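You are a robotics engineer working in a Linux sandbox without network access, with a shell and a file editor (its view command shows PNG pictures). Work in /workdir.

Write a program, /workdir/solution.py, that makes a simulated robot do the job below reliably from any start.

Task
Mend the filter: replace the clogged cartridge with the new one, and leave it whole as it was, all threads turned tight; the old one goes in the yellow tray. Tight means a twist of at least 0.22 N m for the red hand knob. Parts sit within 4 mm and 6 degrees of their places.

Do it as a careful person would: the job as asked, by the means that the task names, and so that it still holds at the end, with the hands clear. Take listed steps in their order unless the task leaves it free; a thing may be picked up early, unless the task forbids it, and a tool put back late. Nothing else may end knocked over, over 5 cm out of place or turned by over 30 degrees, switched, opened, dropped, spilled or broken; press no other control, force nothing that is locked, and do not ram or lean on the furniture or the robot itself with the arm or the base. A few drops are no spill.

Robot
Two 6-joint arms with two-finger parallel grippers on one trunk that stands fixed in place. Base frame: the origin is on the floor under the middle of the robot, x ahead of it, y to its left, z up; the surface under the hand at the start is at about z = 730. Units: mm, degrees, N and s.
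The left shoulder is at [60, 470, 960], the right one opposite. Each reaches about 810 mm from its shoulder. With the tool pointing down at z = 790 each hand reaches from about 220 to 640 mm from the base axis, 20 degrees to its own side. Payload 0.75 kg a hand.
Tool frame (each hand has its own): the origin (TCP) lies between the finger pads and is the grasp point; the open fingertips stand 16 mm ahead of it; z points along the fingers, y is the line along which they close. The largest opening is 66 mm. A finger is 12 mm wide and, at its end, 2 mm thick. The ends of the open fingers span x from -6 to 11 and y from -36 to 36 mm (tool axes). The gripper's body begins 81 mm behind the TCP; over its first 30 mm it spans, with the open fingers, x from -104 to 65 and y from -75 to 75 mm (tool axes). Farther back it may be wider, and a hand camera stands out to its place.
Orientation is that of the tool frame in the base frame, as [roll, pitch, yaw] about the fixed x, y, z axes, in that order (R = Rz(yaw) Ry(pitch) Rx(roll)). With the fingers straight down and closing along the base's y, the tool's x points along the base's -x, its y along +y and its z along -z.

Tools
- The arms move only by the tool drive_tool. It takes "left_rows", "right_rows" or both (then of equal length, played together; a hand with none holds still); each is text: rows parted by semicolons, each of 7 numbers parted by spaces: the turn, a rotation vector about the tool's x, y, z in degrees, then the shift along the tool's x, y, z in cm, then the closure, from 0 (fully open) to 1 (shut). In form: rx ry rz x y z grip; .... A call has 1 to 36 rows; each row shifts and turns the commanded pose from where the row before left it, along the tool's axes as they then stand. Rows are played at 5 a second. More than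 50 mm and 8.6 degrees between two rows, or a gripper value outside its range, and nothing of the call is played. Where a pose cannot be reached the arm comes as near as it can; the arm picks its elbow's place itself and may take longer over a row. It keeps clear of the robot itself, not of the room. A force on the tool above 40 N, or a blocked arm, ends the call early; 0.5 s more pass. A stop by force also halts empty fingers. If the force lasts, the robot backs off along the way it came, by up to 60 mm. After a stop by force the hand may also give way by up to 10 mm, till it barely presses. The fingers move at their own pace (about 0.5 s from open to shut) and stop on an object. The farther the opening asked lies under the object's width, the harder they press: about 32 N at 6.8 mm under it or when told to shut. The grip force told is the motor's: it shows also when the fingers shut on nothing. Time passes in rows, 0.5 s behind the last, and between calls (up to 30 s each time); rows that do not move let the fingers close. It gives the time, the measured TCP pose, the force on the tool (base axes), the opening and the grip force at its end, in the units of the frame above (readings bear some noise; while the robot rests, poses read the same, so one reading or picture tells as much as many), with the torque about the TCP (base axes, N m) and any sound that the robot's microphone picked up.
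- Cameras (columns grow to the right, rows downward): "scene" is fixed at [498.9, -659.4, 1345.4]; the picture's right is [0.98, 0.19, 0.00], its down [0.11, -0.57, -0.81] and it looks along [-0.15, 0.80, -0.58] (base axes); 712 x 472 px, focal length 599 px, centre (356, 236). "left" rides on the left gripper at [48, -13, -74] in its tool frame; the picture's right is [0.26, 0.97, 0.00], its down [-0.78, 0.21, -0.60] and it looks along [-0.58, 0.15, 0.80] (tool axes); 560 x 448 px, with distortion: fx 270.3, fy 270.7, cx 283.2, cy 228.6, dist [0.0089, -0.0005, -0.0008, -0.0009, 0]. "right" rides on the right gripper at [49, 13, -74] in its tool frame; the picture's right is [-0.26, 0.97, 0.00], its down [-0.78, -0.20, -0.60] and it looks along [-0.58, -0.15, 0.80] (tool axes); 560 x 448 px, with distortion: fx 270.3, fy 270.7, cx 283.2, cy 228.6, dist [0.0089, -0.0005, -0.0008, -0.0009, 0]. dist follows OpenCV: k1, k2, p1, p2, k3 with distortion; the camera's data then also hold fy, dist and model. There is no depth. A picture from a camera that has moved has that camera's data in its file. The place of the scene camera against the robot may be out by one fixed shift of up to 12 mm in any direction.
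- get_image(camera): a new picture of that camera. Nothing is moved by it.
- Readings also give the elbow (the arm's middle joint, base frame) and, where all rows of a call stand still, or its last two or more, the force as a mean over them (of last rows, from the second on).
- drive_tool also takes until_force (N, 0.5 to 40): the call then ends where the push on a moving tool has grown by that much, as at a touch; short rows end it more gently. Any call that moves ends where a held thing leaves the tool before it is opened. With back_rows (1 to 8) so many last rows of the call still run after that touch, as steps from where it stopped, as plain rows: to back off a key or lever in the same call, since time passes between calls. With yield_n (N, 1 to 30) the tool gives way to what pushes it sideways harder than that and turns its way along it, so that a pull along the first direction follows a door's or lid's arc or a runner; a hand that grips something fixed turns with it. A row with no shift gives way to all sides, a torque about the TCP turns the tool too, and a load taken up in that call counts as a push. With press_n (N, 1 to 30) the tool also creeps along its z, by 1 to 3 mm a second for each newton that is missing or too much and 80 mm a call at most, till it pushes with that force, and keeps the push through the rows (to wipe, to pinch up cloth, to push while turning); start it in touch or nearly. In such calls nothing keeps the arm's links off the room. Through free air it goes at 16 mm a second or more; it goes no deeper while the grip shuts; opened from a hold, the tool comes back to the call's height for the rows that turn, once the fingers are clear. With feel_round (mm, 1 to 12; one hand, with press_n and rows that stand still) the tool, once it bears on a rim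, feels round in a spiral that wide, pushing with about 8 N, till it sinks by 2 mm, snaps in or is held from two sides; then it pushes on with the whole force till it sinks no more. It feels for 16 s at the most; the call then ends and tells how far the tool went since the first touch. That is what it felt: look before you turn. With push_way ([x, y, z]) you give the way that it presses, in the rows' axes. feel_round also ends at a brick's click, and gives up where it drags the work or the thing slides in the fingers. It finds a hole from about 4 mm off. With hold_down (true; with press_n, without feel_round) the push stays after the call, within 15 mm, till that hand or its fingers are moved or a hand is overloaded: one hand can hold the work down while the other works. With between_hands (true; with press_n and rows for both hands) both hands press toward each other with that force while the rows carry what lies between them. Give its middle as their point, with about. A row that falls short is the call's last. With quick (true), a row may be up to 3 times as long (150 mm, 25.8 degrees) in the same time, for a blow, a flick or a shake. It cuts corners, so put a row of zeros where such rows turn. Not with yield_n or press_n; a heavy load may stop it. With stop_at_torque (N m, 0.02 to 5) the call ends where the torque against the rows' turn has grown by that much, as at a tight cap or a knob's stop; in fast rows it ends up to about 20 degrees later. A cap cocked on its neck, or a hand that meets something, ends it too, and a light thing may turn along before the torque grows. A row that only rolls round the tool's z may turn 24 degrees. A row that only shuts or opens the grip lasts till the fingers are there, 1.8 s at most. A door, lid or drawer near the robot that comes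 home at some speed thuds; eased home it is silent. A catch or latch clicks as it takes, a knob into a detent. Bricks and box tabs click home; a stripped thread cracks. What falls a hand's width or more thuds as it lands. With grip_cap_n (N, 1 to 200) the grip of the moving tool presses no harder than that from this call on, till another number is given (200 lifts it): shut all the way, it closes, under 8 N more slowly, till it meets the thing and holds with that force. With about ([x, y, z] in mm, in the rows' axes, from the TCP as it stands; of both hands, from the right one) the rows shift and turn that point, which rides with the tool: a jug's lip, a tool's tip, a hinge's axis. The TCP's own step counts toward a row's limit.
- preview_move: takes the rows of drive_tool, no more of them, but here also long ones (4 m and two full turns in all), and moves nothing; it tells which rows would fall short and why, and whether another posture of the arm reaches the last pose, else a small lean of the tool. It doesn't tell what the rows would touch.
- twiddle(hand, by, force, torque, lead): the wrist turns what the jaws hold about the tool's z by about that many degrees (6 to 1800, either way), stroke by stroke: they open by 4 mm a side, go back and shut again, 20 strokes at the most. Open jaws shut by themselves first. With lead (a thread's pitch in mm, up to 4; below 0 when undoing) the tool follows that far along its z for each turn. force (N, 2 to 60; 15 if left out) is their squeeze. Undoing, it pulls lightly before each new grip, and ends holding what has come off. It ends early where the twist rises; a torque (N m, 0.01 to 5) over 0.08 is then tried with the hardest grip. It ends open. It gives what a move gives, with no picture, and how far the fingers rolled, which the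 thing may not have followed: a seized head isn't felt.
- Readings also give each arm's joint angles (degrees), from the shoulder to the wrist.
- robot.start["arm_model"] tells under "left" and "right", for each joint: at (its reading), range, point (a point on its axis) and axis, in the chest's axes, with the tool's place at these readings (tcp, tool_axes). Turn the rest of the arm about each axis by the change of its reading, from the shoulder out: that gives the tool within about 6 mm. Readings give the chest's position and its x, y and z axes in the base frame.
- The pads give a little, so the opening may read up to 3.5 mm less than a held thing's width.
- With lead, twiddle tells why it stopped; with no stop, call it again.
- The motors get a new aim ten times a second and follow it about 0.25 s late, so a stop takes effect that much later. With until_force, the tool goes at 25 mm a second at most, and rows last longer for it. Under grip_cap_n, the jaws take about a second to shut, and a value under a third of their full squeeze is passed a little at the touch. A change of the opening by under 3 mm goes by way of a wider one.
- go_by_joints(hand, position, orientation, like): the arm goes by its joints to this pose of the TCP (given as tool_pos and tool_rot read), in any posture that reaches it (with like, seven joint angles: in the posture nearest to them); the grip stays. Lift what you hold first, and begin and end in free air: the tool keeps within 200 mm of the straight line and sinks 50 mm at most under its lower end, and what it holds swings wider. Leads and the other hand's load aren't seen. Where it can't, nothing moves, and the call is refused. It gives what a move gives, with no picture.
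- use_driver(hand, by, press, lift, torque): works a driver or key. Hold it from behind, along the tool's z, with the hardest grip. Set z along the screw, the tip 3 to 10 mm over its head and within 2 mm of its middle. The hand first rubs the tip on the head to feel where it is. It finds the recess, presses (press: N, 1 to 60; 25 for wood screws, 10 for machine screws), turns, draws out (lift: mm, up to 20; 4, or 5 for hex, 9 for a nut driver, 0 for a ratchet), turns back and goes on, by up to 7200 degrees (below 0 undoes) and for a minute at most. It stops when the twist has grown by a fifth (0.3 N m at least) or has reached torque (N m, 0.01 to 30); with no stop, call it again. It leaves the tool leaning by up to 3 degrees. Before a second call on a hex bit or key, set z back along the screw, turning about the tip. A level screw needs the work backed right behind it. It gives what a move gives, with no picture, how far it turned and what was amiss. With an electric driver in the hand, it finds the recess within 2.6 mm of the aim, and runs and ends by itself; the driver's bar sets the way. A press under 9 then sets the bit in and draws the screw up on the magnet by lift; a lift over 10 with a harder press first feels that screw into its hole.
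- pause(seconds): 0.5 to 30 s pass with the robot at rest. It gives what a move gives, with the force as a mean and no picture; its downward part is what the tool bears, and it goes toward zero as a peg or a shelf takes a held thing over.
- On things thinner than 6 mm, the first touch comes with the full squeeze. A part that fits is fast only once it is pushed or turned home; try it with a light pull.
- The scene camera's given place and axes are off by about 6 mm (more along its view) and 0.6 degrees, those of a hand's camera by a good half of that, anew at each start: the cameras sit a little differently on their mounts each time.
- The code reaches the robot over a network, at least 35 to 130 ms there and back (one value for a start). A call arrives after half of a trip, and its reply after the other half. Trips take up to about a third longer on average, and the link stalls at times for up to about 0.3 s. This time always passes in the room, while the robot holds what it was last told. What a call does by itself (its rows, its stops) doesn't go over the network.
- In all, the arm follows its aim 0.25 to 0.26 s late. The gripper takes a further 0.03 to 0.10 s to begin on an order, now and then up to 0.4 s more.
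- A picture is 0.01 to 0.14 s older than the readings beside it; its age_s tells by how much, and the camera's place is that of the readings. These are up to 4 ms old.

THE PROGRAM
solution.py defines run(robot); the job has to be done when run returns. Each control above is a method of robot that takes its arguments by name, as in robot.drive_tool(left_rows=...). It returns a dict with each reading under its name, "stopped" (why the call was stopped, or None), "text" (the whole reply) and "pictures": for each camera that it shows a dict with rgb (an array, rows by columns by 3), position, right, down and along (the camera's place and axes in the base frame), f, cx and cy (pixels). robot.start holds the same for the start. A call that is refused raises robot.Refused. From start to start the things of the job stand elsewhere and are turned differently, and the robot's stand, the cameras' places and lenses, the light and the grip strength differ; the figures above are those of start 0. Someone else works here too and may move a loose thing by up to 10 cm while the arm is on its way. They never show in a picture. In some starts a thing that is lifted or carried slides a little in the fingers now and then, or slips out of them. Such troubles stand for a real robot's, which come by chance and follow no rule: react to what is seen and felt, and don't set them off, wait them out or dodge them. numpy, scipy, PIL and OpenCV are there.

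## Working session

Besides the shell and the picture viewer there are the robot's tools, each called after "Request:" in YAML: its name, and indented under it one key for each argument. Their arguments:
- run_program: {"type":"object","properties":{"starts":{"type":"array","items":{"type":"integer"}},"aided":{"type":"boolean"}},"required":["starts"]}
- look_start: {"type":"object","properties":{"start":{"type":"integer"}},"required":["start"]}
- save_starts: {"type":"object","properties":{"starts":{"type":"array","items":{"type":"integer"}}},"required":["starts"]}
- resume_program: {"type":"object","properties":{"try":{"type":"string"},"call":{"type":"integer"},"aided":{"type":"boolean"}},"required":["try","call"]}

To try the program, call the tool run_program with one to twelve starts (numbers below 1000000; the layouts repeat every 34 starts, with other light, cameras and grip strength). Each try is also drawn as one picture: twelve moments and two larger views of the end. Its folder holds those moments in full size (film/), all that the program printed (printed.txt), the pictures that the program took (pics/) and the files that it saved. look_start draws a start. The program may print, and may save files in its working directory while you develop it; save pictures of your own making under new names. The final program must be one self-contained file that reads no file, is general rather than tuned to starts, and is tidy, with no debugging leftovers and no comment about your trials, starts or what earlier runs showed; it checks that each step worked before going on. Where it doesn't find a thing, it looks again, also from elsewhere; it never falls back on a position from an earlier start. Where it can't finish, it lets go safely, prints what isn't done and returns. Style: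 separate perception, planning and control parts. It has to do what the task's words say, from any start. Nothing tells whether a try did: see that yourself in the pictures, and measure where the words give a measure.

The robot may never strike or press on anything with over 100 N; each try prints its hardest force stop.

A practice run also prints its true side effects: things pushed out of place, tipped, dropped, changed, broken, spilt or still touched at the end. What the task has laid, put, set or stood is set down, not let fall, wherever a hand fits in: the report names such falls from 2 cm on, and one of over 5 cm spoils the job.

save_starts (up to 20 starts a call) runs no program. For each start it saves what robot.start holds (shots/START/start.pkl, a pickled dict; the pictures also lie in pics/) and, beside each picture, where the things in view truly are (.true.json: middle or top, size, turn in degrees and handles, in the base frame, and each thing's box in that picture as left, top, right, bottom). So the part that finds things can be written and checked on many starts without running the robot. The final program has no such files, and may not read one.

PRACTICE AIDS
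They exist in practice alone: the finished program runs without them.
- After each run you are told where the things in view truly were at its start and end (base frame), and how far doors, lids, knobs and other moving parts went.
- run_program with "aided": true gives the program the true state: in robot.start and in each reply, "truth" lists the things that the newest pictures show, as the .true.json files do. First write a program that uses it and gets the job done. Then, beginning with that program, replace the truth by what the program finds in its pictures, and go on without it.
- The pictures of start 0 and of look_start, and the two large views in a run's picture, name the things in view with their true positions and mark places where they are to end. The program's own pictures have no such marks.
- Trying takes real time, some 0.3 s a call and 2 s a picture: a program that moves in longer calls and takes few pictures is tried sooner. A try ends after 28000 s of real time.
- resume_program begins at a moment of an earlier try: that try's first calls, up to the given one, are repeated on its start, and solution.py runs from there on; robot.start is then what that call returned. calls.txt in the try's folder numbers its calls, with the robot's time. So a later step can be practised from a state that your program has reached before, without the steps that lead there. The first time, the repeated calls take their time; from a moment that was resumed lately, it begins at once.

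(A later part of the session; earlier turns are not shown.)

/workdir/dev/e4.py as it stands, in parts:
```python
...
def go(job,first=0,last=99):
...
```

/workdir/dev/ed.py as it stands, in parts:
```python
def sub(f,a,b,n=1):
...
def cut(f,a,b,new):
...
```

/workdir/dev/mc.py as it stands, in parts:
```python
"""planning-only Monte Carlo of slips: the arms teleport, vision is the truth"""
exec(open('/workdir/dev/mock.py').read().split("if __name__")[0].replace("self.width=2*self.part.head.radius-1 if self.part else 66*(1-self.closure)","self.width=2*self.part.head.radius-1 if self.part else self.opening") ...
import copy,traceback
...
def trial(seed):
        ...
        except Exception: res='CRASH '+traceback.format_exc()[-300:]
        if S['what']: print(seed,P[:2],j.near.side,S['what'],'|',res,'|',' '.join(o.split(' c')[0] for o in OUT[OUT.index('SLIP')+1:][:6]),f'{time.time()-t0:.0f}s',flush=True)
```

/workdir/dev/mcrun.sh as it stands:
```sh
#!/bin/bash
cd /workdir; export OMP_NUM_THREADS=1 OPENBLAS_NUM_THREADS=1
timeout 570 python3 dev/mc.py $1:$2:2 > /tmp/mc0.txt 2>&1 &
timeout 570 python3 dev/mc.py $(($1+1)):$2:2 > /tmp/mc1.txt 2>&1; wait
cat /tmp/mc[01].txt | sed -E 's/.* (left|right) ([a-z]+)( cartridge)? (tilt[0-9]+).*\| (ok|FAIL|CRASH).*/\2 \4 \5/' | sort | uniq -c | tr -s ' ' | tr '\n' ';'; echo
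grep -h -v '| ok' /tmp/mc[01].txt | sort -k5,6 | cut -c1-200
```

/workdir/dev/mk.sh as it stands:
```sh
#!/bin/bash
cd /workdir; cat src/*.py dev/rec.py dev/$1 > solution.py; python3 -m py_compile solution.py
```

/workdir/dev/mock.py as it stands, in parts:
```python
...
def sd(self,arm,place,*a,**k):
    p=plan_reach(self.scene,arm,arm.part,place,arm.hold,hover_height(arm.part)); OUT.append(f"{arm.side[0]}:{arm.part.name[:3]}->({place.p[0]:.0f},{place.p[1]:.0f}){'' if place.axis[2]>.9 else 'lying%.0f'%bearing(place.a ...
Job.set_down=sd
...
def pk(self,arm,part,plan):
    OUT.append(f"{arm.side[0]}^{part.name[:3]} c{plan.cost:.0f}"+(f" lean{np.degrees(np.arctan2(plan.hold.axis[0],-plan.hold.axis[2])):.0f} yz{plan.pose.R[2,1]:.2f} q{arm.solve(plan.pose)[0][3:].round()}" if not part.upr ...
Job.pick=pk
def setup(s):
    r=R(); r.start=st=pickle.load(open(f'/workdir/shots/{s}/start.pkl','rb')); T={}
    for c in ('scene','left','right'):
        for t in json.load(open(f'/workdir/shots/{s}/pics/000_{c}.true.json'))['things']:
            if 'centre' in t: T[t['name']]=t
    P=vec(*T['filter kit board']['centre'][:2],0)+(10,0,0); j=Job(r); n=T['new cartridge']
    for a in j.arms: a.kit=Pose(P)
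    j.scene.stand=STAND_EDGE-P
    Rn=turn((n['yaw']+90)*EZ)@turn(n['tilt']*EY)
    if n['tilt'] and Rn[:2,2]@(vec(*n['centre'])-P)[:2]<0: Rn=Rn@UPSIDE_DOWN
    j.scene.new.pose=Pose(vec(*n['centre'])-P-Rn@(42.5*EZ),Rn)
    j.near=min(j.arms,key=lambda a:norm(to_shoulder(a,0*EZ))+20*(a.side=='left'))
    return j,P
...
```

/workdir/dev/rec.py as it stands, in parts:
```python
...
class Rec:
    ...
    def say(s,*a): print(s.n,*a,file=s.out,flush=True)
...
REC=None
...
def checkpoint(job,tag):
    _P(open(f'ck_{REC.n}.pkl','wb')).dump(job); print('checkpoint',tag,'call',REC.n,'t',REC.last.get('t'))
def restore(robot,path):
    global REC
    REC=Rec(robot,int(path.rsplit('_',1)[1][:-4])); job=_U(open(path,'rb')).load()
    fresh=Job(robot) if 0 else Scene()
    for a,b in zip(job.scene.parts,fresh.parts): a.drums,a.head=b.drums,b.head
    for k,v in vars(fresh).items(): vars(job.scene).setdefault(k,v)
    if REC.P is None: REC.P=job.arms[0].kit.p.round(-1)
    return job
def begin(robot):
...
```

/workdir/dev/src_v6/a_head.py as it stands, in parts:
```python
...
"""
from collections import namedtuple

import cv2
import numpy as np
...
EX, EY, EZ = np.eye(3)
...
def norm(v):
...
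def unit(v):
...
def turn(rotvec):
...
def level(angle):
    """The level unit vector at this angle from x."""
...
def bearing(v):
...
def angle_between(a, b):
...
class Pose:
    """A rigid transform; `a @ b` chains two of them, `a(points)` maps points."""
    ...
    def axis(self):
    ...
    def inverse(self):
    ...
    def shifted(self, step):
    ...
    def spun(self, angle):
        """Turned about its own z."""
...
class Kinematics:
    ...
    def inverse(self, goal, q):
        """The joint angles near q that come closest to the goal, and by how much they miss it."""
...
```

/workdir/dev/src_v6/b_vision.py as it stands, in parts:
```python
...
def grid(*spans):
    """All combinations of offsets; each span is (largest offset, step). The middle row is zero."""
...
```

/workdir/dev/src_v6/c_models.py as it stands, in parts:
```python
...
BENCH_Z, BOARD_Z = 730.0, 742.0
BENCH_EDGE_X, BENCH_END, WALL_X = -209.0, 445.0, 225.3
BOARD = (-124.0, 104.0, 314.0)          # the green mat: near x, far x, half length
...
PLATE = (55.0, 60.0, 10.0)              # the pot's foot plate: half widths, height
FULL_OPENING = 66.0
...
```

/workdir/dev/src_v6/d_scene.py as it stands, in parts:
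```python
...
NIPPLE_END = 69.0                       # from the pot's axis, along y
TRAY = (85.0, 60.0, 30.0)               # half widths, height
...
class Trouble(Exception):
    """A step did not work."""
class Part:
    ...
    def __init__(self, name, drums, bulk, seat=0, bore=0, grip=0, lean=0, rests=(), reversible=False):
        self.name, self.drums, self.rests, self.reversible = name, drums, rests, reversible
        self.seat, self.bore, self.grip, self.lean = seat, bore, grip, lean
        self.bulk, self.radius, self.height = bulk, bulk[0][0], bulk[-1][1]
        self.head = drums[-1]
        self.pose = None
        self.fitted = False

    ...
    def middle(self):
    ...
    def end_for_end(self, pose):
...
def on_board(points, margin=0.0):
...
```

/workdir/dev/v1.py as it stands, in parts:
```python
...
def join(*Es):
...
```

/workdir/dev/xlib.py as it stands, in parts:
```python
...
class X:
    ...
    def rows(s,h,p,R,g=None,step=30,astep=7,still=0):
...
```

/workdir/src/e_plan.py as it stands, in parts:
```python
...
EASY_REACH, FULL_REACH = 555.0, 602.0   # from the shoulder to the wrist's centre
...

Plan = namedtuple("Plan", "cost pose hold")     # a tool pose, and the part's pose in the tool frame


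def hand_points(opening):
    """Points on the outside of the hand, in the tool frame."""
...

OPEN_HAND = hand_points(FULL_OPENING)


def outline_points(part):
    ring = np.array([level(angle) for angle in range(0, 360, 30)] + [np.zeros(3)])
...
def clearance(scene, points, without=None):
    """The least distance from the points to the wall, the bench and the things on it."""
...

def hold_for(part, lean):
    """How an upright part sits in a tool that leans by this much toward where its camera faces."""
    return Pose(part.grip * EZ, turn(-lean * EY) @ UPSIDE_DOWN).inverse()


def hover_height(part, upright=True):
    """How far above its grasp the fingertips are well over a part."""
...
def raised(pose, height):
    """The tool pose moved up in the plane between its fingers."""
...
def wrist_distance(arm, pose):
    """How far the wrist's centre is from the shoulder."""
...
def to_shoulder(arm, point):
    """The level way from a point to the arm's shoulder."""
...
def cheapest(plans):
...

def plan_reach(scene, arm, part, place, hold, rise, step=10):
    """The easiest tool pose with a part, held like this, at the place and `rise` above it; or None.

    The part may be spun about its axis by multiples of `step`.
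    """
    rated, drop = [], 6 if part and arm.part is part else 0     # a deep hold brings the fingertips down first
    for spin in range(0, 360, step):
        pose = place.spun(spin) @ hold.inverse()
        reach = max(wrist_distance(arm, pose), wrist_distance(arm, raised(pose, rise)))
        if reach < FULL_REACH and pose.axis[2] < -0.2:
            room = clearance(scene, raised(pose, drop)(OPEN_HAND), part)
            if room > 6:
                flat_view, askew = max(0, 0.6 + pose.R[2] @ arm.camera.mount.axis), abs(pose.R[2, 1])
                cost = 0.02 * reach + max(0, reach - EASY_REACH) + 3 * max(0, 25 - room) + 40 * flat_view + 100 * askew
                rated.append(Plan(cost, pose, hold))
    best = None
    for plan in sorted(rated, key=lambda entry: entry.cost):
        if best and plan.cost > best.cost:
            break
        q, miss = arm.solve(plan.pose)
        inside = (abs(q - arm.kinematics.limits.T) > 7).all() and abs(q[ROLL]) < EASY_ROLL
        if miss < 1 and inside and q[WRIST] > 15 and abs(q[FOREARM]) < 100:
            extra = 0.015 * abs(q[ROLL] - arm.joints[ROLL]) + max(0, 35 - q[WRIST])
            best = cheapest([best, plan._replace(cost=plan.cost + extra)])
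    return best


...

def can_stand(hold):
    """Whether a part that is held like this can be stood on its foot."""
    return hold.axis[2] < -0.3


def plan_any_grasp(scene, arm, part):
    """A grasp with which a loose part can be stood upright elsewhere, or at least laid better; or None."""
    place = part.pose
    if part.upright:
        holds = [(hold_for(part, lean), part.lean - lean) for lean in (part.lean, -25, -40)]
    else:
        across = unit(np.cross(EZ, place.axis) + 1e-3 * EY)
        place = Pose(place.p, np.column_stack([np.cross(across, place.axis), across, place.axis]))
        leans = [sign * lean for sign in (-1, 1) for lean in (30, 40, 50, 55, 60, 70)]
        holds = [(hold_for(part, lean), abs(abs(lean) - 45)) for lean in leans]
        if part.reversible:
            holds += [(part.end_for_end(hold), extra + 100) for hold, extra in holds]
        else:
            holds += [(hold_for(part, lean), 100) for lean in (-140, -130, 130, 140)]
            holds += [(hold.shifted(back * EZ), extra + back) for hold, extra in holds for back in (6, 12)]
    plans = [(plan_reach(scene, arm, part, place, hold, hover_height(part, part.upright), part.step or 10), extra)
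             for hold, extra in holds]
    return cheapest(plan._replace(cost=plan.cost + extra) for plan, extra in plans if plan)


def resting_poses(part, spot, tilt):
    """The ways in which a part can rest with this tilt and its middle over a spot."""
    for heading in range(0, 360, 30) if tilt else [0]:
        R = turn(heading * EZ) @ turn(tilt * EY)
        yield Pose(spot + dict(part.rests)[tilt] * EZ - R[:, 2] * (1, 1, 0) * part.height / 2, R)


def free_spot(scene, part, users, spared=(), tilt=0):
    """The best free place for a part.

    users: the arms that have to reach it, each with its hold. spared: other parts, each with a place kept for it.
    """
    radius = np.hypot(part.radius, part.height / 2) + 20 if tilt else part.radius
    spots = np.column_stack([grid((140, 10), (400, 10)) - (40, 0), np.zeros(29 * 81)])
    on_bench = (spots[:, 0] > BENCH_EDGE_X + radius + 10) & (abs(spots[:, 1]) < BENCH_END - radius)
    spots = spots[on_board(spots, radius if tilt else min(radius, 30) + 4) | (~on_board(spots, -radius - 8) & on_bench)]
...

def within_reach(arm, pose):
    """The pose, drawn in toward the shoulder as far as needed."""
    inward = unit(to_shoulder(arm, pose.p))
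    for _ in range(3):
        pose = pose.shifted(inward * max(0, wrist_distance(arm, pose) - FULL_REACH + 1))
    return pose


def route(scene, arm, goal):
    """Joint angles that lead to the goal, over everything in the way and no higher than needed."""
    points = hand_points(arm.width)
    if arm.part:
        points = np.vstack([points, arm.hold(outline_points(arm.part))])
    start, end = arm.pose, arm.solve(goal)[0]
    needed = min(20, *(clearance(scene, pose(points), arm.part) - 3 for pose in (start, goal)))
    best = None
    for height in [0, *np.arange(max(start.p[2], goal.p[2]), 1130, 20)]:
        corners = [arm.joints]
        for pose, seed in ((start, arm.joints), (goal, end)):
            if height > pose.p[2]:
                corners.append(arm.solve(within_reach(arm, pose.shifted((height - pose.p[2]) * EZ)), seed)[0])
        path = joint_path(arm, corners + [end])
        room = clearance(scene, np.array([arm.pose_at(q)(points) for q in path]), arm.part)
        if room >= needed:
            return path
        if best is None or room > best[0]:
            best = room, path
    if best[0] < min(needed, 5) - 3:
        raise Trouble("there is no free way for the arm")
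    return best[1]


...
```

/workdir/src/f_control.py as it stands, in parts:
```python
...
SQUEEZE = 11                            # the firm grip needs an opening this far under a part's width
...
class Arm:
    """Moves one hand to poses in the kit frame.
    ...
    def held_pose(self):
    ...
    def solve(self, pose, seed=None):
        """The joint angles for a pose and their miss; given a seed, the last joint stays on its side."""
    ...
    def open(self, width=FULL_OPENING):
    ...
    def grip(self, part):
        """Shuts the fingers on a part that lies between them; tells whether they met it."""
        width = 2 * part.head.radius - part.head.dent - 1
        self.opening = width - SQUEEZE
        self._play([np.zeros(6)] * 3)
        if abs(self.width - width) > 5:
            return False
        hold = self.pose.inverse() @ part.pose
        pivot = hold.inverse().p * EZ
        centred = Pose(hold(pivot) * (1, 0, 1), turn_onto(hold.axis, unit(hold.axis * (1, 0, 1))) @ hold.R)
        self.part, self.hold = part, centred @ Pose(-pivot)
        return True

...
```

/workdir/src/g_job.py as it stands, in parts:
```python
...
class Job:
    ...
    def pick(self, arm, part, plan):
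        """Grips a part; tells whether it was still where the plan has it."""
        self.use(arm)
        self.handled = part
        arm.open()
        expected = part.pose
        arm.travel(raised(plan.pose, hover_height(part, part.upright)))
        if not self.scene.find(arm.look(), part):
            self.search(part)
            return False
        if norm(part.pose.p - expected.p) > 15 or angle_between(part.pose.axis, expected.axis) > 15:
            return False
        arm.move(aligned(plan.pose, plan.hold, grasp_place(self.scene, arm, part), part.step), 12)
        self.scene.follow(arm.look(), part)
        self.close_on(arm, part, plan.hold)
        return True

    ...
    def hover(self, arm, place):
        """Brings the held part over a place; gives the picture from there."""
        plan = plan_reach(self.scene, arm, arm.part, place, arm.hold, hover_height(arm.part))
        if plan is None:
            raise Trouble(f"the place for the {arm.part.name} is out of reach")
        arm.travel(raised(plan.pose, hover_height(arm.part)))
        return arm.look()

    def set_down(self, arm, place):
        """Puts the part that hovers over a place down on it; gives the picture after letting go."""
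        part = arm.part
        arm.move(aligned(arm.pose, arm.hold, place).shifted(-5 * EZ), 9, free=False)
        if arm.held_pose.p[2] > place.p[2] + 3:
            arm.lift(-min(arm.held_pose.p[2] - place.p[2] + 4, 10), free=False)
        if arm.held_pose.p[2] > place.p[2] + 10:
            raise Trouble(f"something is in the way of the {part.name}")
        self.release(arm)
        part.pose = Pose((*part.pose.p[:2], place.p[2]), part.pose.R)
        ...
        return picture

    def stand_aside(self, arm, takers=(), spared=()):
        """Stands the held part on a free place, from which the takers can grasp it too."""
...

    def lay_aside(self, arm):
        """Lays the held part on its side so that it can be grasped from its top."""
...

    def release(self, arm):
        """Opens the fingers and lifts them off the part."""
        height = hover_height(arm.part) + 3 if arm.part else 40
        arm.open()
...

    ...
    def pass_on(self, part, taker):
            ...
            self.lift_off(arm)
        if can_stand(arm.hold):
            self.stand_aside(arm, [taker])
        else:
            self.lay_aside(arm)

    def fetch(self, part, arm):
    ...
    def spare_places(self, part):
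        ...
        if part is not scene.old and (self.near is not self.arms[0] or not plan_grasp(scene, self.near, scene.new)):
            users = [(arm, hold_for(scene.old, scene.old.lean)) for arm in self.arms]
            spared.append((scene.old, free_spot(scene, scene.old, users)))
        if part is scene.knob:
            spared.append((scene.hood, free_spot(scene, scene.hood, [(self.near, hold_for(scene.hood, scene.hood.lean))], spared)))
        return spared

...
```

```bash
cd /workdir; cat > /tmp/e.py <<'EOF'
exec(open('/workdir/dev/ed.py').read())
F='src/f_control.py'; G='src/g_job.py'; E='src/e_plan.py'; D='src/d_scene.py'
cut(E,'def can_stand(hold):','def within_reach','''def can_stand(hold):
    """Whether a part that is held like this can be stood on its foot."""
    return hold.axis[2] < -0.3 and hold.inverse()(OPEN_HAND)[:, 2].min() > -2


def squared(pose):
    """The pose spun about its axis until its y is level."""
    across = unit(np.cross(EZ, pose.axis) + 1e-3 * EY)
    return Pose(pose.p, np.column_stack([np.cross(across, pose.axis), across, pose.axis]))


def possible_holds(part):
    """The ways to hold a loose part, each with a cost; the most useful for standing it up come first."""
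    tilt, holds = angle_between(part.pose.axis, EZ), []
    for lean in (part.lean, *range(-170, 181, 10)):
        for grip in (part.grip, part.height - part.grip) if part.reversible and not part.upright else [part.grip]:
            for back in (0, 6, 11):
                hold = hold_for(part, lean, grip).shifted(back * EZ)
                if abs(abs(lean) - tilt) < 65:
                    cost = abs(lean - part.lean) if part.upright else abs(abs(lean) - tilt / 2)
                    holds.append((cost + 5 * back + 100 * (not can_stand(hold)) + 20 * (grip != part.grip), hold))
    return sorted(holds, key=lambda entry: entry[0])


def plan_any_grasp(scene, arm, part):
    """A grasp with which a loose part can be stood upright elsewhere, or at least laid better; or None."""
    place, best = part.pose if part.upright else squared(part.pose), None
    for cost, hold in possible_holds(part):
        if best and cost > best.cost - 10:
            break
        plan = plan_reach(scene, arm, part, place, hold, hover_height(part, part.upright), part.step or 10)
        best = cheapest([best, plan and plan._replace(cost=plan.cost + cost)])
    return best


def resting_poses(part, spot, tilt):
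    """The ways in which a part can rest with this tilt and its middle over a spot."""
    for heading in range(0, 360, 30) if tilt % 180 else [0]:
        R = turn(heading * EZ) @ turn(tilt * EY)
        yield Pose(spot + dict(part.rests)[tilt] * EZ - R[:, 2] * (1, 1, 0) * part.height / 2, R)


def free_spot(scene, part, users, spared=(), tilt=0):
    """The best free place for a part to rest with this tilt, or None.

    users: the arms that have to reach it, each with the holds of which one will do.
    spared: other parts, each with a place kept for it.
    """
    radius, step = (np.hypot(part.radius, part.height / 2), 20) if tilt else (part.radius, 10)
    spots = np.pad(grid((180, step), (400, step)), ((0, 0), (0, 1)))
    on_bench = (abs(spots[:, :2]) < (-BENCH_EDGE_X - radius - 10, BENCH_END - radius)).all(1)
    spots = spots[on_board(spots, radius + 4 if tilt else min(radius, 30) + 4) | (~on_board(spots, -radius - 8) & on_bench)]
    spots[:, 2] = np.where(on_board(spots), BOARD_Z, BENCH_Z)
    room = [norm(np.maximum(abs(pose.inverse()(spots)[:, :2]) - half, 0))
            for pose, half in ((scene.pot, (PLATE[0], NIPPLE_END)), (scene.tray, TRAY[:2]))]
    for other in scene.parts:
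        if other is not part and other.pose is not None and not other.fitted:
            room.append(norm(spots[:, :2] - other.middle[:2]) - (other.radius if other.upright else other.height / 1.7) - 10)
    room += [norm(spots - place.p) - other.radius - 10 for other, place in spared if place]
    room = np.min(room, axis=0) - radius
    distance = np.array([norm(to_shoulder(arm, spots)) for arm, _ in users])
    cost = 2 * np.maximum(0, 30 - room) + 0.05 * norm(spots - scene.pot.p) + 60 * ~on_board(spots)
    cost += 0.5 * np.maximum(0, distance.max(0) - 540) + np.maximum(0, 330 - distance.min(0))
    best, rise = None, hover_height(part, not tilt)
    for k in [k for k in np.argsort(cost) if room[k] > 6 and distance[:, k].max() < 680]:
        if best and cost[k] > best.cost - (40 if tilt else 11):
            break
        for place in resting_poses(part, spots[k], tilt):
            plans = (cheapest(plan_reach(scene, arm, part, place, hold, rise, 180 if tilt % 180 else 20) for hold in holds)
                     for arm, holds in users)
            plans = list(takewhile(bool, plans))
            if len(plans) == len(users):
                best = cheapest([best, Plan(cost[k] + max(plan.cost for plan in plans), place, None)])
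    return best and best.pose


def better_rest(scene, arm, taker):
    """A free place where the held part rests nearer to upright, or can be grasped better next time; or None."""
    part = arm.part
    if can_stand(arm.hold):
        for user, leans in ((taker, [part.lean]), (arm, [part.lean]), (taker, [-40, 40])):
            place = free_spot(scene, part, [(arm, [arm.hold]), (user, [hold_for(part, lean) for lean in leans])])
            if place:
                return place
    own = arm.hold.spun(bearing(arm.hold.R[1]) - 90)
    for tilt, _ in part.rests[1:]:
        if abs(angle_between(own.axis, -EZ) - tilt) < 65:
            holds = [hold_for(part, lean * max(tilt - 45, 25)).shifted(6 * EZ) for lean in (-1, 1)]
            place = free_spot(scene, part, [(arm, [own]), (arm, holds)], tilt=tilt)
            if place:
                return place
    return None


''')
sub(E,'''def hold_for(part, lean):
    """How an upright part sits in a tool that leans by this much toward where its camera faces."""
    return Pose(part.grip * EZ,''','''def hold_for(part, lean, grip=None):
    """How an upright part sits in a tool that leans by this much toward where its camera faces."""
    return Pose((grip or part.grip) * EZ,''')
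sub('src/a_head.py','from collections import namedtuple\n','from collections import namedtuple\nfrom itertools import takewhile\n')
cut(G,'    def set_down(self, arm, place):','        part = arm.part','''    def set_down(self, arm, place):
        """Puts the part that hovers over a place down on it; gives the picture after letting go."""
''')
cut(G,'    def stand_aside(self','    def release(self','''    def put(self, arm, place):
        if place is None:
            raise Trouble(f"there is no free place for the {arm.part.name}")
        self.hover(arm, place)
        self.set_down(arm, place)

    def stand_aside(self, arm, takers=(), spared=()):
        """Stands the held part on a free place, from which the takers can grasp it too."""
        part = arm.part
        users = [(arm, [arm.hold])] + [(taker, [hold_for(part, part.lean)]) for taker in takers]
        self.put(arm, free_spot(self.scene, part, users, spared) or free_spot(self.scene, part, users[:1]))

''')
sub(G,'''        if can_stand(arm.hold):
            self.stand_aside(arm, [taker])
        else:
            self.lay_aside(arm)
''','''        turned = part.end_for_end(arm.hold)
        place = None if part is self.scene.old and turned.axis[2] < arm.hold.axis[2] else better_rest(self.scene, arm, taker)
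        if place is None and part.reversible:
            arm.hold = turned
            place = better_rest(self.scene, arm, taker)
        self.put(arm, place)
''')
sub(G,'users = [(arm, hold_for(scene.old, scene.old.lean)) for arm in self.arms]','users = [(arm, [hold_for(scene.old, scene.old.lean)]) for arm in self.arms]')
sub(G,'[(self.near, hold_for(scene.hood, scene.hood.lean))], spared)','[(self.near, [hold_for(scene.hood, scene.hood.lean)])], spared)')
sub('dev/mock.py',"{'' if place.axis[2]>.9 else 'lying%.0f'%bearing(place.axis)}","{'' if place.axis[2]>.9 else 't%.0f'%angle_between(place.axis,EZ)}")
sub('dev/mock.py',"""f"{arm.side[0]}^{part.name[:3]} c{plan""","""f"{arm.side[0]}^{part.name[:3]}{np.degrees(np.arctan2(plan.hold.axis[0],-plan.hold.axis[2])):.0f} c{plan""")
sub('dev/mc.py',"o.split(' c')[0] for o in","o.split(' c')[0].split('q[')[0] for o in")
EOF
python3 /tmp/e.py; export OMP_NUM_THREADS=1; grep -h FAIL /tmp/mc[01].txt | cut -d' ' -f1 > /tmp/fails.txt; (timeout 560 python3 dev/mc.py $(sed -n '1~2p' /tmp/fails.txt) > /tmp/mc0.txt 2>&1 &); timeout 560 python3 dev/mc.py $(sed -n '2~2p' /tmp/fails.txt) > /tmp/mc1.txt 2>&1; sleep 10; cat /tmp/mc[01].txt | cut -c1-210 | sed 's/ cartridge//g; s/screw on the knob: //; s/put the old in the tray: //'
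```

```text
6 [420. -50.] right old tilt90 mid[-72. 135.] hd135 | ok | l^old-50 l:old->(-40,130)c75 l^old12 l:old->(0,245)c9 r^new12 r^hoo12 5s
50 [470.  50.] left knob tilt45 mid[ 75. -89.] hd48 | ok | r^kno80 r:kno->(-87,-116)t45c28 r^kno-20 r:kno->(-160,-50)c51 l^kno0 5s
64 [470.  50.] left new tilt90 mid[  65. -137.] hd-39 | ok | r^new-70 r:new->(-90,-110)c43 l^new12 l^hoo12 l^kno0 4s
94 [420.   0.] right knob tilt0 mid[-101.  -60.] hd0 | ok | r^hoo12 r:hoo->(60,-150)c10 r^old12 r:old->(-90,10)c11 l^old12 l:old->(0,245)c8 13s
100 [420. 150.] left knob tilt45 mid[-77.  80.] hd-48 | ok | l^kno-60 l:kno->(-90,130)c93 l^kno0 10s
122 [420. -50.] right knob tilt90 mid[89. 56.] hd97 | FAIL the knob is out of reach |  3s
132 [470.  50.] left knob tilt90 mid[ 62. 127.] hd-11 | ok | l^kno100 l:kno->(-70,126)t90c52 l^kno-50 l:kno->(-60,120)c66 l^kno0 4s
148 [420.   0.] right knob tilt90 mid[ -30. -128.] hd-119 | ok | r^hoo12 r:hoo->(60,-160)c10 r^old12 r:old->(-90,0)c11 l^old12 l:old->(0,245)c8 15s
170 [ 470. -100.] right knob tilt180 mid[136. -76.] hd-13 | FAIL the knob is out of reach |  4s
196 [420.   0.] right old tilt90 mid[-169. -195.] hd-118 | ok | r^old110 r:old->(-170,10)c67 l^old12 l:old->(0,245)c9 r^new12 r^hoo12 5s
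206 [420.  50.] left new tilt90 mid[ 59. -86.] hd38 | ok | r^new-100 r:new->(-21,-123)t90c28 r^new-50 r:new->(-90,-120)c29 l^new12 l^hoo12 5s
252 [420.  50.] left knob tilt90 mid[138. 102.] hd105 | FAIL the knob is out of reach |  2s
3 [420.  50.] left knob tilt45 mid[-18. 150.] hd-150 | ok | l^kno-10 l:kno->(-60,120)c12 l^kno0 4s
23 [470.  50.] left knob tilt90 mid[ 36. 125.] hd41 | ok | l^hoo12 l:hoo->(-80,120)c8 l^old12 l:old->(0,245)c8 r^new12 r:new->(-90,-50)c11 5s
67 [420. 150.] left knob tilt0 mid[ 16. 116.] hd0 | ok | l^kno-10 l:kno->(-50,120)c44 l^kno0 7s
113 [420. -50.] right old tilt90 mid[ 28. 124.] hd-159 | ok | l^old-50 l:old->(-80,120)c77 l^old12 l:old->(0,245)c9 r^new12 r^hoo12 5s
143 [420.  50.] left knob tilt180 mid[56. 99.] hd-124 | FAIL the knob is out of reach |  4s
149 [420. 100.] left old tilt90 mid[-182.   31.] hd-131 | FAIL there is no free way for the arm | l^old90 l:old->(120,338)t90c10 l^old-50 l^old-50 3s
167 [420.  50.] left knob tilt90 mid[  3. 157.] hd56 | FAIL the knob is out of reach |  3s
191 [470. 100.] left knob tilt90 mid[ 29. 129.] hd144 | ok | l^hoo12 l:hoo->(-80,120)c8 l^old12 l:old->(0,245)c8 r^new20 r:new->(-90,-120)c10 5s
207 [420.  50.] left knob tilt0 mid[ -2. 102.] hd0 | ok | l^hoo12 l:hoo->(0,390)c7 l^old12 l:old->(0,245)c8 r^new12 r:new->(-90,-50)c11 4s
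231 [420.  50.] left knob tilt180 mid[ 21. 132.] hd147 | FAIL the knob is out of reach | l^hoo12 l:hoo->(-80,120)c8 l^old12 l:old->(0,245)c8 l^new12 l^hoo12 3s
257 [420.  50.] left knob tilt45 mid[105.   6.] hd-164 | FAIL the knob is out of reach |  3s
281 [420.   0.] right new tilt90 mid[ -80. -146.] hd65 | ok | r^new-70 r:new->(70,-260)c43 r^new12 r^hoo12 r^kno0 5s
30 [470.  50.] left knob tilt180 mid[ 54. 134.] hd85 | FAIL the knob is out of reach | l^hoo12 l:hoo->(-80,120)c8 l^old12 l:old->(0,245)c8 r^new12 r:new->(-90,-50)c11 3s
54 [420. -50.] right old tilt90 mid[-68.  76.] hd-152 | ok | l^old60 l:old->(0,130)c9 l^old12 l:old->(0,245)c9 r^new12 r^hoo12 3s
88 [420. -50.] right new tilt90 mid[  -0. -128.] hd-112 | ok | r^new-70 r:new->(-90,-200)c44 r^new12 r^hoo12 r^kno0 7s
96 [420. 100.] left knob tilt90 mid[123. -13.] hd-4 | FAIL the knob is out of reach |  2s
120 [420. -50.] right old tilt90 mid[-36. 122.] hd-7 | ok | l^old-70 l:old->(-40,130)c56 l^old12 l:old->(0,245)c9 r^new12 r^hoo12 5s
126 [420.  50.] left old tilt90 mid[  55. -168.] hd-148 | ok | r^old70 r:old->(19,-123)t90c39 r^old-50 r:old->(-80,-120)c32 l^old12 l:old->(0,245)c8 5s
138 [420.  50.] left hood tilt90 mid[-51.  85.] hd-26 | ok | l^hoo-80 l:hoo->(-7,-159)t90c38 r^hoo50 r:hoo->(-80,-140)c7 l^hoo12 l^kno0 4s
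160 [420.  50.] left knob tilt90 mid[ 17. 142.] hd-129 | ok | l^hoo12 l:hoo->(-80,120)c8 l^old12 l:old->(0,245)c8 r^new12 r:new->(-90,-50)c11 5s
174 [420. -50.] right knob tilt90 mid[ -90. -227.] hd148 | ok | r^hoo12 r:hoo->(60,-190)c9 r^old12 r:old->(-90,50)c11 l^old12 l:old->(0,245)c9 31s
200 [470.  50.] left knob tilt90 mid[ 27. 126.] hd64 | ok | l^hoo12 l:hoo->(-80,120)c8 l^old12 l:old->(0,245)c8 r^new12 r:new->(-90,-50)c11 5s
224 [420. -50.] right knob tilt90 mid[163.  39.] hd88 | FAIL the knob is out of reach |  3s
254 [470.  50.] left old tilt90 mid[88. 92.] hd82 | ok | l^old-50 l:old->(-90,-120)c76 l^old12 l:old->(0,245)c8 r^new12 r:new->(-90,-50)c11 9s
7 [420.  50.] left knob tilt0 mid[-16. 163.] hd0 | ok | l^kno-10 l:kno->(-60,120)c27 l^kno0 5s
57 [470.  50.] left knob tilt90 mid[ 56. 162.] hd123 | FAIL the knob is out of reach | l^hoo12 l:hoo->(-80,120)c8 l^old12 l:old->(0,245)c8 r^new12 r:new->(-90,-50)c11 3s
89 [470. 100.] left knob tilt180 mid[ 47. 110.] hd90 | FAIL the knob is out of reach |  2s
139 [420.  50.] left new tilt90 mid[ 159. -110.] hd-47 | ok | r^new90 r:new->(0,-118)t90c10 r^new-50 r:new->(-90,-110)c29 l^new12 l^hoo12 4s
147 [420. -50.] right knob tilt90 mid[ -99. -176.] hd-162 | ok | r^hoo12 r:hoo->(10,-150)c9 r^old12 r:old->(-90,110)c22 l^old12 l:old->(0,245)c9 17s
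157 [470. 100.] left knob tilt90 mid[ -91. -150.] hd82 | ok | l^hoo12 l:hoo->(-80,120)c8 l^old12 l:old->(0,245)c8 r^new20 r:new->(-90,-90)c10 5s
173 [420.  50.] left knob tilt90 mid[ 12. 104.] hd177 | FAIL the knob is out of reach |  3s
195 [420. -50.] right old tilt90 mid[176.  49.] hd84 | ok | l^old-60 l:old->(-90,120)c36 l^old12 l:old->(0,245)c9 r^new12 r^hoo12 5s
225 [470. 100.] left knob tilt45 mid[131.  22.] hd-58 | ok | l^kno80 l:kno->(-87,116)t45c33 l^kno-20 l:kno->(-60,120)c49 l^kno0 5s
251 [420. 100.] left knob tilt180 mid[ 30. 132.] hd134 | FAIL the knob is out of reach | l^hoo12 l:hoo->(-80,120)c7 l^old12 l:old->(0,245)c7 r^new20 r:new->(-90,-120)c9 2s
277 [420.  50.] left knob tilt45 mid[ -8. 104.] hd14 | FAIL the knob is out of reach | l^hoo12 l:hoo->(0,390)c7 l^old12 l:old->(0,245)c8 r^new12 r:new->(-90,-50)c11 4s
293 [470. 100.] left knob tilt90 mid[ 68. 106.] hd85 | ok | l^hoo12 l:hoo->(-80,120)c8 l^old12 l:old->(0,245)c8 r^new20 r:new->(-90,-120)c10 4s
```

```bash
cd /workdir; cat > /tmp/c.py <<'EOF'
exec(open('/workdir/dev/mc.py').read().split("if __name__")[0])
for seed in map(int,sys.argv[1:]):
    j,P,res=trial(seed); s=j.scene; part=s.knob; place=part.pose if part.upright else squared(part.pose); out=[]
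    for a in j.arms:
        for w in (66,50,46):
            pts=hand_points(w); best=(-99,)
            for cost,hold in possible_holds(part):
                for spin in range(0,360,10):
                    p=place.spun(spin)@hold.inverse()
                    if p.axis[2]<-.2 and max(wrist_distance(a,p),wrist_distance(a,raised(p,50)))<FULL_REACH:
                        best=max(best,(round(clearance(s,p(pts),part),1),round(angle_between(hold.axis,-EZ)),round(angle_between(p.axis,-EZ)),round(p.R[2,1],2)))
            out.append((a.side[0],w,*map(float,best)))
    print(seed,P[:2],S['what'],[o for o in out if o[2]>-99])
EOF
export OMP_NUM_THREADS=1; python3 /tmp/c.py 122 170 252 143 167 231 257 > /tmp/c0.txt & python3 /tmp/c.py 30 96 224 57 89 173 251 277; wait; cat /tmp/c0.txt
```

```text
Traceback (most recent call last):
  File "/tmp/c.py", line 1, in <module>
    exec(open('/workdir/dev/mc.py').read().split("if __name__")[0])
    ~~~~^^^^^^^^^^^^^^^^^^^^^^^^^^^^^^^^^^^^^^^^^^^^^^^^^^^^^^^^^^^
  File "<string>", line 2
    exec(open('/workdir/dev/mock.py').read().split("
                                                   ^
SyntaxError: unterminated string literal (detected at line 2)
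Traceback (most recent call last):
  File "/tmp/c.py", line 1, in <module>
    exec(open('/workdir/dev/mc.py').read().split("if __name__")[0])
    ~~~~^^^^^^^^^^^^^^^^^^^^^^^^^^^^^^^^^^^^^^^^^^^^^^^^^^^^^^^^^^^
  File "<string>", line 2
    exec(open('/workdir/dev/mock.py').read().split("
                                                   ^
SyntaxError: unterminated string literal (detected at line 2)
```

```bash
cd /workdir; sed -i '1s/.split("if __name__")/.split("\\nif __name__")/' /tmp/c.py; export OMP_NUM_THREADS=1; python3 /tmp/c.py 122 170 252 143 167 231 257 > /tmp/c0.txt & python3 /tmp/c.py 30 96 224 57 89 173 251 277; wait; cat /tmp/c0.txt
```

```text
30 [470.  50.] knob tilt180 mid[ 54. 134.] hd85 [('l', 66, 3.0, 180.0, 0.0, 0.0), ('l', 50, 3.2, 150.0, 30.0, 0.0), ('l', 46, 3.2, 150.0, 30.0, 0.0)]
96 [420. 100.] knob tilt90 mid[123. -13.] hd-4 [('l', 66, 4.5, 100.0, 10.0, 0.0), ('l', 50, 4.5, 100.0, 10.0, 0.0), ('l', 46, 4.5, 100.0, 10.0, 0.0), ('r', 66, -8.5, 110.0, 44.0, 0.64), ('r', 50, -3.3, 110.0, 44.0, 0.64), ('r', 46, -3.2, 110.0, 44.0, 0.64)]
224 [420. -50.] knob tilt90 mid[163.  39.] hd88 [('l', 66, 4.1, 50.0, 44.0, -0.34), ('l', 50, 6.5, 60.0, 36.0, -0.34), ('l', 46, 7.2, 60.0, 36.0, -0.34), ('r', 66, 4.1, 130.0, 44.0, 0.34), ('r', 50, 6.5, 120.0, 36.0, 0.34), ('r', 46, 6.9, 120.0, 36.0, 0.34)]
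57 [470.  50.] knob tilt90 mid[ 56. 162.] hd123 [('l', 66, 0.3, 110.0, 22.0, -0.17), ('l', 50, 1.7, 90.0, 30.0, -0.5), ('l', 46, 2.6, 90.0, 30.0, -0.5)]
89 [470. 100.] knob tilt180 mid[ 47. 110.] hd90 [('l', 66, 3.2, 150.0, 30.0, 0.0), ('l', 50, 3.2, 150.0, 30.0, 0.0), ('l', 46, 3.2, 150.0, 30.0, 0.0)]
173 [420.  50.] knob tilt90 mid[ 12. 104.] hd177 [('l', 66, 1.2, 130.0, 44.0, -0.34), ('l', 50, 6.5, 60.0, 36.0, 0.34), ('l', 46, 7.5, 50.0, 44.0, 0.34), ('r', 66, -15.7, 40.0, 66.0, -0.77), ('r', 50, -13.1, 50.0, 48.0, 0.5), ('r', 46, -12.1, 50.0, 48.0, 0.5)]
251 [420. 100.] knob tilt180 mid[ 30. 132.] hd134 [('l', 66, 3.5, 140.0, 40.0, -0.0), ('l', 50, 3.5, 140.0, 40.0, -0.0), ('l', 46, 3.5, 140.0, 40.0, -0.0)]
277 [420.  50.] knob tilt45 mid[ -8. 104.] hd14 [('l', 66, 3.2, 20.0, 32.0, -0.45), ('l', 50, 8.6, 50.0, 23.0, 0.35), ('l', 46, 10.1, 40.0, 21.0, -0.35), ('r', 66, -14.0, 90.0, 46.0, 0.12), ('r', 50, -13.9, 90.0, 46.0, 0.12), ('r', 46, -12.1, 100.0, 56.0, 0.12)]
122 [420. -50.] knob tilt90 mid[89. 56.] hd97 [('l', 66, 9.6, 50.0, 44.0, -0.34), ('l', 50, 7.7, 50.0, 44.0, -0.34), ('l', 46, 7.6, 50.0, 41.0, -0.17), ('r', 66, -10.1, 140.0, 51.0, 0.17), ('r', 50, -4.8, 140.0, 51.0, -0.17), ('r', 46, -4.8, 140.0, 51.0, -0.17)]
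170 [ 470. -100.] knob tilt180 mid[136. -76.] hd-13 [('r', 66, 3.2, 150.0, 30.0, 0.0), ('r', 50, 3.2, 150.0, 30.0, 0.0), ('r', 46, 3.5, 140.0, 40.0, 0.0)]
252 [420.  50.] knob tilt90 mid[138. 102.] hd105 [('l', 66, 5.5, 60.0, 31.0, -0.17), ('l', 50, 15.5, 70.0, 20.0, 0.0), ('l', 46, 15.5, 70.0, 20.0, 0.0)]
143 [420.  50.] knob tilt180 mid[56. 99.] hd-124 [('l', 66, 3.5, 140.0, 40.0, 0.0), ('l', 50, 3.5, 140.0, 40.0, 0.0), ('l', 46, 3.5, 140.0, 40.0, 0.0), ('r', 66, -20.8, 130.0, 50.0, 0.0), ('r', 50, -20.8, 130.0, 50.0, 0.0), ('r', 46, -20.8, 130.0, 50.0, 0.0)]
167 [420.  50.] knob tilt90 mid[  3. 157.] hd56 [('l', 66, 2.2, 80.0, 22.0, 0.34), ('l', 50, 5.8, 90.0, 20.0, 0.34), ('l', 46, 6.0, 90.0, 20.0, 0.34), ('r', 66, -21.0, 150.0, 62.0, 0.34), ('r', 50, -21.0, 150.0, 62.0, 0.34), ('r', 46, -21.0, 150.0, 62.0, 0.34)]
231 [420.  50.] knob tilt180 mid[ 21. 132.] hd147 [('l', 66, 3.2, 150.0, 30.0, -0.0), ('l', 50, 3.2, 150.0, 30.0, 0.0), ('l', 46, 3.5, 140.0, 40.0, -0.0), ('r', 66, -17.6, 130.0, 50.0, -0.0), ('r', 50, -17.6, 130.0, 50.0, -0.0), ('r', 46, -17.6, 130.0, 50.0, -0.0)]
257 [420.  50.] knob tilt45 mid[105.   6.] hd-164 [('l', 66, 0.4, 70.0, 35.0, 0.35), ('l', 50, 3.0, 70.0, 35.0, 0.35), ('l', 46, 3.7, 70.0, 35.0, 0.35), ('r', 66, -3.8, 50.0, 43.0, 0.61), ('r', 50, -1.0, 50.0, 43.0, -0.61), ('r', 46, -1.0, 50.0, 43.0, -0.61)]
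```

```bash
cd /workdir; cat > /tmp/e.py <<'EOF'
exec(open('/workdir/dev/ed.py').read())
F='src/f_control.py'; G='src/g_job.py'; E='src/e_plan.py'; D='src/d_scene.py'
sub(E,'''Plan = namedtuple("Plan", "cost pose hold")     # a tool pose, and the part's pose in the tool frame


def hand_points''','''# A tool pose, the part's pose in the tool frame, and how far the fingers are open.
Plan = namedtuple("Plan", "cost pose hold opening", defaults=(None, FULL_OPENING))


@lru_cache
def hand_points''')
sub(E,'''OPEN_HAND = hand_points(FULL_OPENING)


''','')
sub('src/a_head.py','from itertools import takewhile\n','from functools import lru_cache\nfrom itertools import product, takewhile\n')
sub(E,'''def plan_reach(scene, arm, part, place, hold, rise, step=10):''','''def plan_reach(scene, arm, part, place, hold, rise, step=10, narrow=False):''')
sub(E,'''    The part may be spun about its axis by multiples of `step`.
    """
    rated, drop = [], 6 if part and arm.part is part else 0     # a deep hold brings the fingertips down first
''','''    The part may be spun about its axis by multiples of `step`. In a narrow place the fingers
    open only a little and may come close to other things.
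    """
    opening, least_room = (part.width + 11, 0) if narrow else (FULL_OPENING, 6)
    rated, drop = [], 6 if part and arm.part is part else 0     # a deep hold brings the fingertips down first
''')
sub(E,'''raised(pose, drop)(OPEN_HAND), part)
            if room > 6:''','''raised(pose, drop)(hand_points(opening)), part)
            if room > least_room:''')
sub(E,'rated.append(Plan(cost, pose, hold))','rated.append(Plan(cost, pose, hold, opening))')
sub(E,'hold.inverse()(OPEN_HAND)','hold.inverse()(hand_points(FULL_OPENING))')
cut(E,'def possible_holds','def resting_poses','''def possible_holds(part):
    """The ways to hold a loose part, each with a cost; the most useful for standing it up come first."""
    tilt, holds = angle_between(part.pose.axis, EZ), []
    grips = [part.grip]
    if not part.upright:
        grips.append(part.height - part.grip if part.reversible else (part.head.low + part.head.high) / 2)
    for lean, grip, back in product((part.lean, *range(-170, 181, 10)), grips, (0, 6, 11)):
        if abs(abs(lean) - tilt) < 65:
            hold = hold_for(part, lean, grip).shifted(back * EZ)
            cost = abs(lean - part.lean) if part.upright else abs(abs(lean) - tilt / 2)
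            holds.append((cost + 5 * back + 100 * (not can_stand(hold)) + 0.3 * (part.grip - grip), hold))
    return sorted(holds, key=lambda entry: entry[0])


def plan_any_grasp(scene, arm, part):
    """A grasp with which a loose part can be stood upright elsewhere, or at least laid better; or None."""
    place, best = part.pose if part.upright else squared(part.pose), None
    for narrow, (cost, hold) in product((False, True), possible_holds(part)):
        if best is None or cost + 300 * narrow < best.cost - 10:
            plan = plan_reach(scene, arm, part, place, hold, hover_height(part, part.upright), part.step or 10, narrow)
            best = cheapest([best, plan and plan._replace(cost=plan.cost + cost + 300 * narrow)])
    return best


''')
sub(E,'Plan(cost[k] + max(plan.cost for plan in plans), place, None)','Plan(cost[k] + max(plan.cost for plan in plans), place)')
sub(E,'''+ 60 * ~on_board(spots)
''','''+ 60 * ~on_board(spots)
    cost += np.maximum(0, spots[:, 0] - BOARD[1])
''')
sub(E,'''    for height in [0, *np.arange(max(start.p[2], goal.p[2]), 1130, 20)]:
        corners = [arm.joints]
        for pose, seed in ((start, arm.joints), (goal, end)):
            if height > pose.p[2]:
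                corners.append(arm.solve(within_reach(arm, pose.shifted((height - pose.p[2]) * EZ)), seed)[0])
''','''    for back, height in product((0, 70), [0, *np.arange(max(start.p[2], goal.p[2]), 1130, 20)]):
        corners = [arm.joints]
        for pose, seed in ((start, arm.joints), (goal, end)):
            if height > pose.p[2]:
                corners.append(arm.solve(within_reach(arm, pose.shifted((-back, 0, height - pose.p[2]))), seed)[0])
''')
sub(E,'points = hand_points(arm.width)','points = hand_points(round(arm.width))')
sub(D,'''        self.head = drums[-1]
''','''        self.head = drums[-1]
        self.width = 2 * self.head.radius - self.head.dent - 1
''')
sub(F,'''        width = 2 * part.head.radius - part.head.dent - 1
        self.opening = width - SQUEEZE
''','''        self.opening = part.width - SQUEEZE
''')
sub(F,'abs(self.width - width) > 5:','abs(self.width - part.width) > 5:')
sub(G,'''        arm.open()
        expected = part.pose''','''        arm.open(plan.opening)
        expected = part.pose''')
sub('dev/rec.py','a.drums,a.head=b.drums,b.head','a.drums,a.head,a.width=b.drums,b.head,b.width')
EOF
python3 /tmp/e.py; dev/mcrun.sh 400 800
```

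```text
 21 hood tilt0 ok; 20 hood tilt90 ok; 1 knob tilt0 FAIL; 9 knob tilt0 ok; 2 knob tilt180 FAIL; 5 knob tilt180 ok; 8 knob tilt45 ok; 17 knob tilt90 ok; 9 new tilt0 ok; 32 new tilt90 ok; 17 old tilt0 ok; 30 old tilt90 ok;
419 [420. -50.] right knob tilt0 mid[137.  16.] hd0 | FAIL screw on the knob: the knob is out of reach |  3s
484 [470.  50.] left knob tilt180 mid[ 34. 117.] hd156 | FAIL screw on the knob: the place for the knob is out of reach | l^kno-150 l:kno->(-80,120)t180c42 l^kno-140 9s
518 [470.  50.] left knob tilt180 mid[ 25. 122.] hd-91 | FAIL screw on the knob: the place for the knob is out of reach | l^hoo12 l:hoo->(-80,120)c8 l^old12 l:old->(0,245)c8 l^new12 l^hoo12 10s
```

```bash
cd /workdir; cat > /tmp/e.py <<'EOF'
exec(open('/workdir/dev/ed.py').read())
F='src/f_control.py'; G='src/g_job.py'; E='src/e_plan.py'; D='src/d_scene.py'
sub(G,'''        plan = plan_reach(self.scene, arm, arm.part, place, arm.hold, hover_height(arm.part))
        if plan is None:
            raise Trouble(f"the place for the {arm.part.name} is out of reach")
        arm.travel(raised(plan.pose, hover_height(arm.part)))
''','''        rise = hover_height(arm.part)
        plans = (plan_reach(self.scene, arm, arm.part, place, arm.hold, rise, narrow=narrow) for narrow in (False, True))
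        plan = next(filter(None, plans), None)
        if plan is None:
            raise Trouble(f"the place for the {arm.part.name} is out of reach")
        arm.travel(raised(plan.pose, rise))
''')
sub(G,'height = hover_height(arm.part) + 3 if arm.part else 40','height = hover_height(arm.part, arm.held_pose.axis[2] > 0.9) + 3 if arm.part else 40')
sub('dev/rec.py',"print('checkpoint',tag,'call',REC.n,'t',REC.last.get('t'))","REC.say('checkpoint',tag)")
EOF
python3 /tmp/e.py; export OMP_NUM_THREADS=1; python3 dev/mc.py 484 518 | cut -c1-250
cat > dev/e8.py <<'EOF'
# recovery test: the test rig lets go of the carried part now and then
DROPS={'left':4}
def run(robot):
    global RETRIES
    RETRIES=6
    job=begin(robot); rng=np.random.default_rng(int(abs(robot.start['left_force'][0]*1000+robot.start['right_force'][1]*37+robot.start['left_tool_pos'][0]*10)))
    travel=Arm.travel; drive=robot.drive_tool; state=dict(left=4,armed=False,last=None)
    def tr(self,goal):
        p={'knob':0.55,'hood':0.3,'new cartridge':0.35,'old cartridge':0.2}
        state['armed']=bool(self.part) and state['left']>0 and state['last'] is not self.part and rng.random()<p[self.part.name]
        if state['armed']: state['left']-=1; state['last']=self.part; REC.say('DROP',self.part.name); print(REC.n,'DROP',self.part.name)
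        try: travel(self,goal)
        finally: state['armed']=False
    Arm.travel=tr
    class Rig:
        def __getattr__(s,n): return getattr(robot,n)
        def drive_tool(s,**k):
            if state['armed']:
                state['armed']=False; key=[x for x in k if x.endswith('_rows')][0]; rows=k[key].split('; '); i=int(rng.integers(0,max(1,len(rows)-4)))
                rows+=['0 0 0 0 0 0 '+rows[-1].split()[-1]]*8; rows=rows[:36]
                for j in range(i,i+4): rows[j]=' '.join(rows[j].split()[:6]+['0.0'])
                k[key]='; '.join(rows)
            return drive(**k)
    REC._r=Rig()
    go(job)
EOF
dev/mk.sh e8.py
```

```text
484 [470.  50.] left knob tilt180 mid[ 34. 117.] hd156 | ok | l^kno-150 l:kno->(-80,120)t180c42 l^kno-140 l:kno->(-70,106)t90c-1 l^kno-50 l:kno->(-60,120)c66 10s
518 [470.  50.] left knob tilt180 mid[ 25. 122.] hd-91 | ok | l^hoo12 l:hoo->(-80,120)c8 l^old12 l:old->(0,245)c8 l^new12 l^hoo12 10s
```

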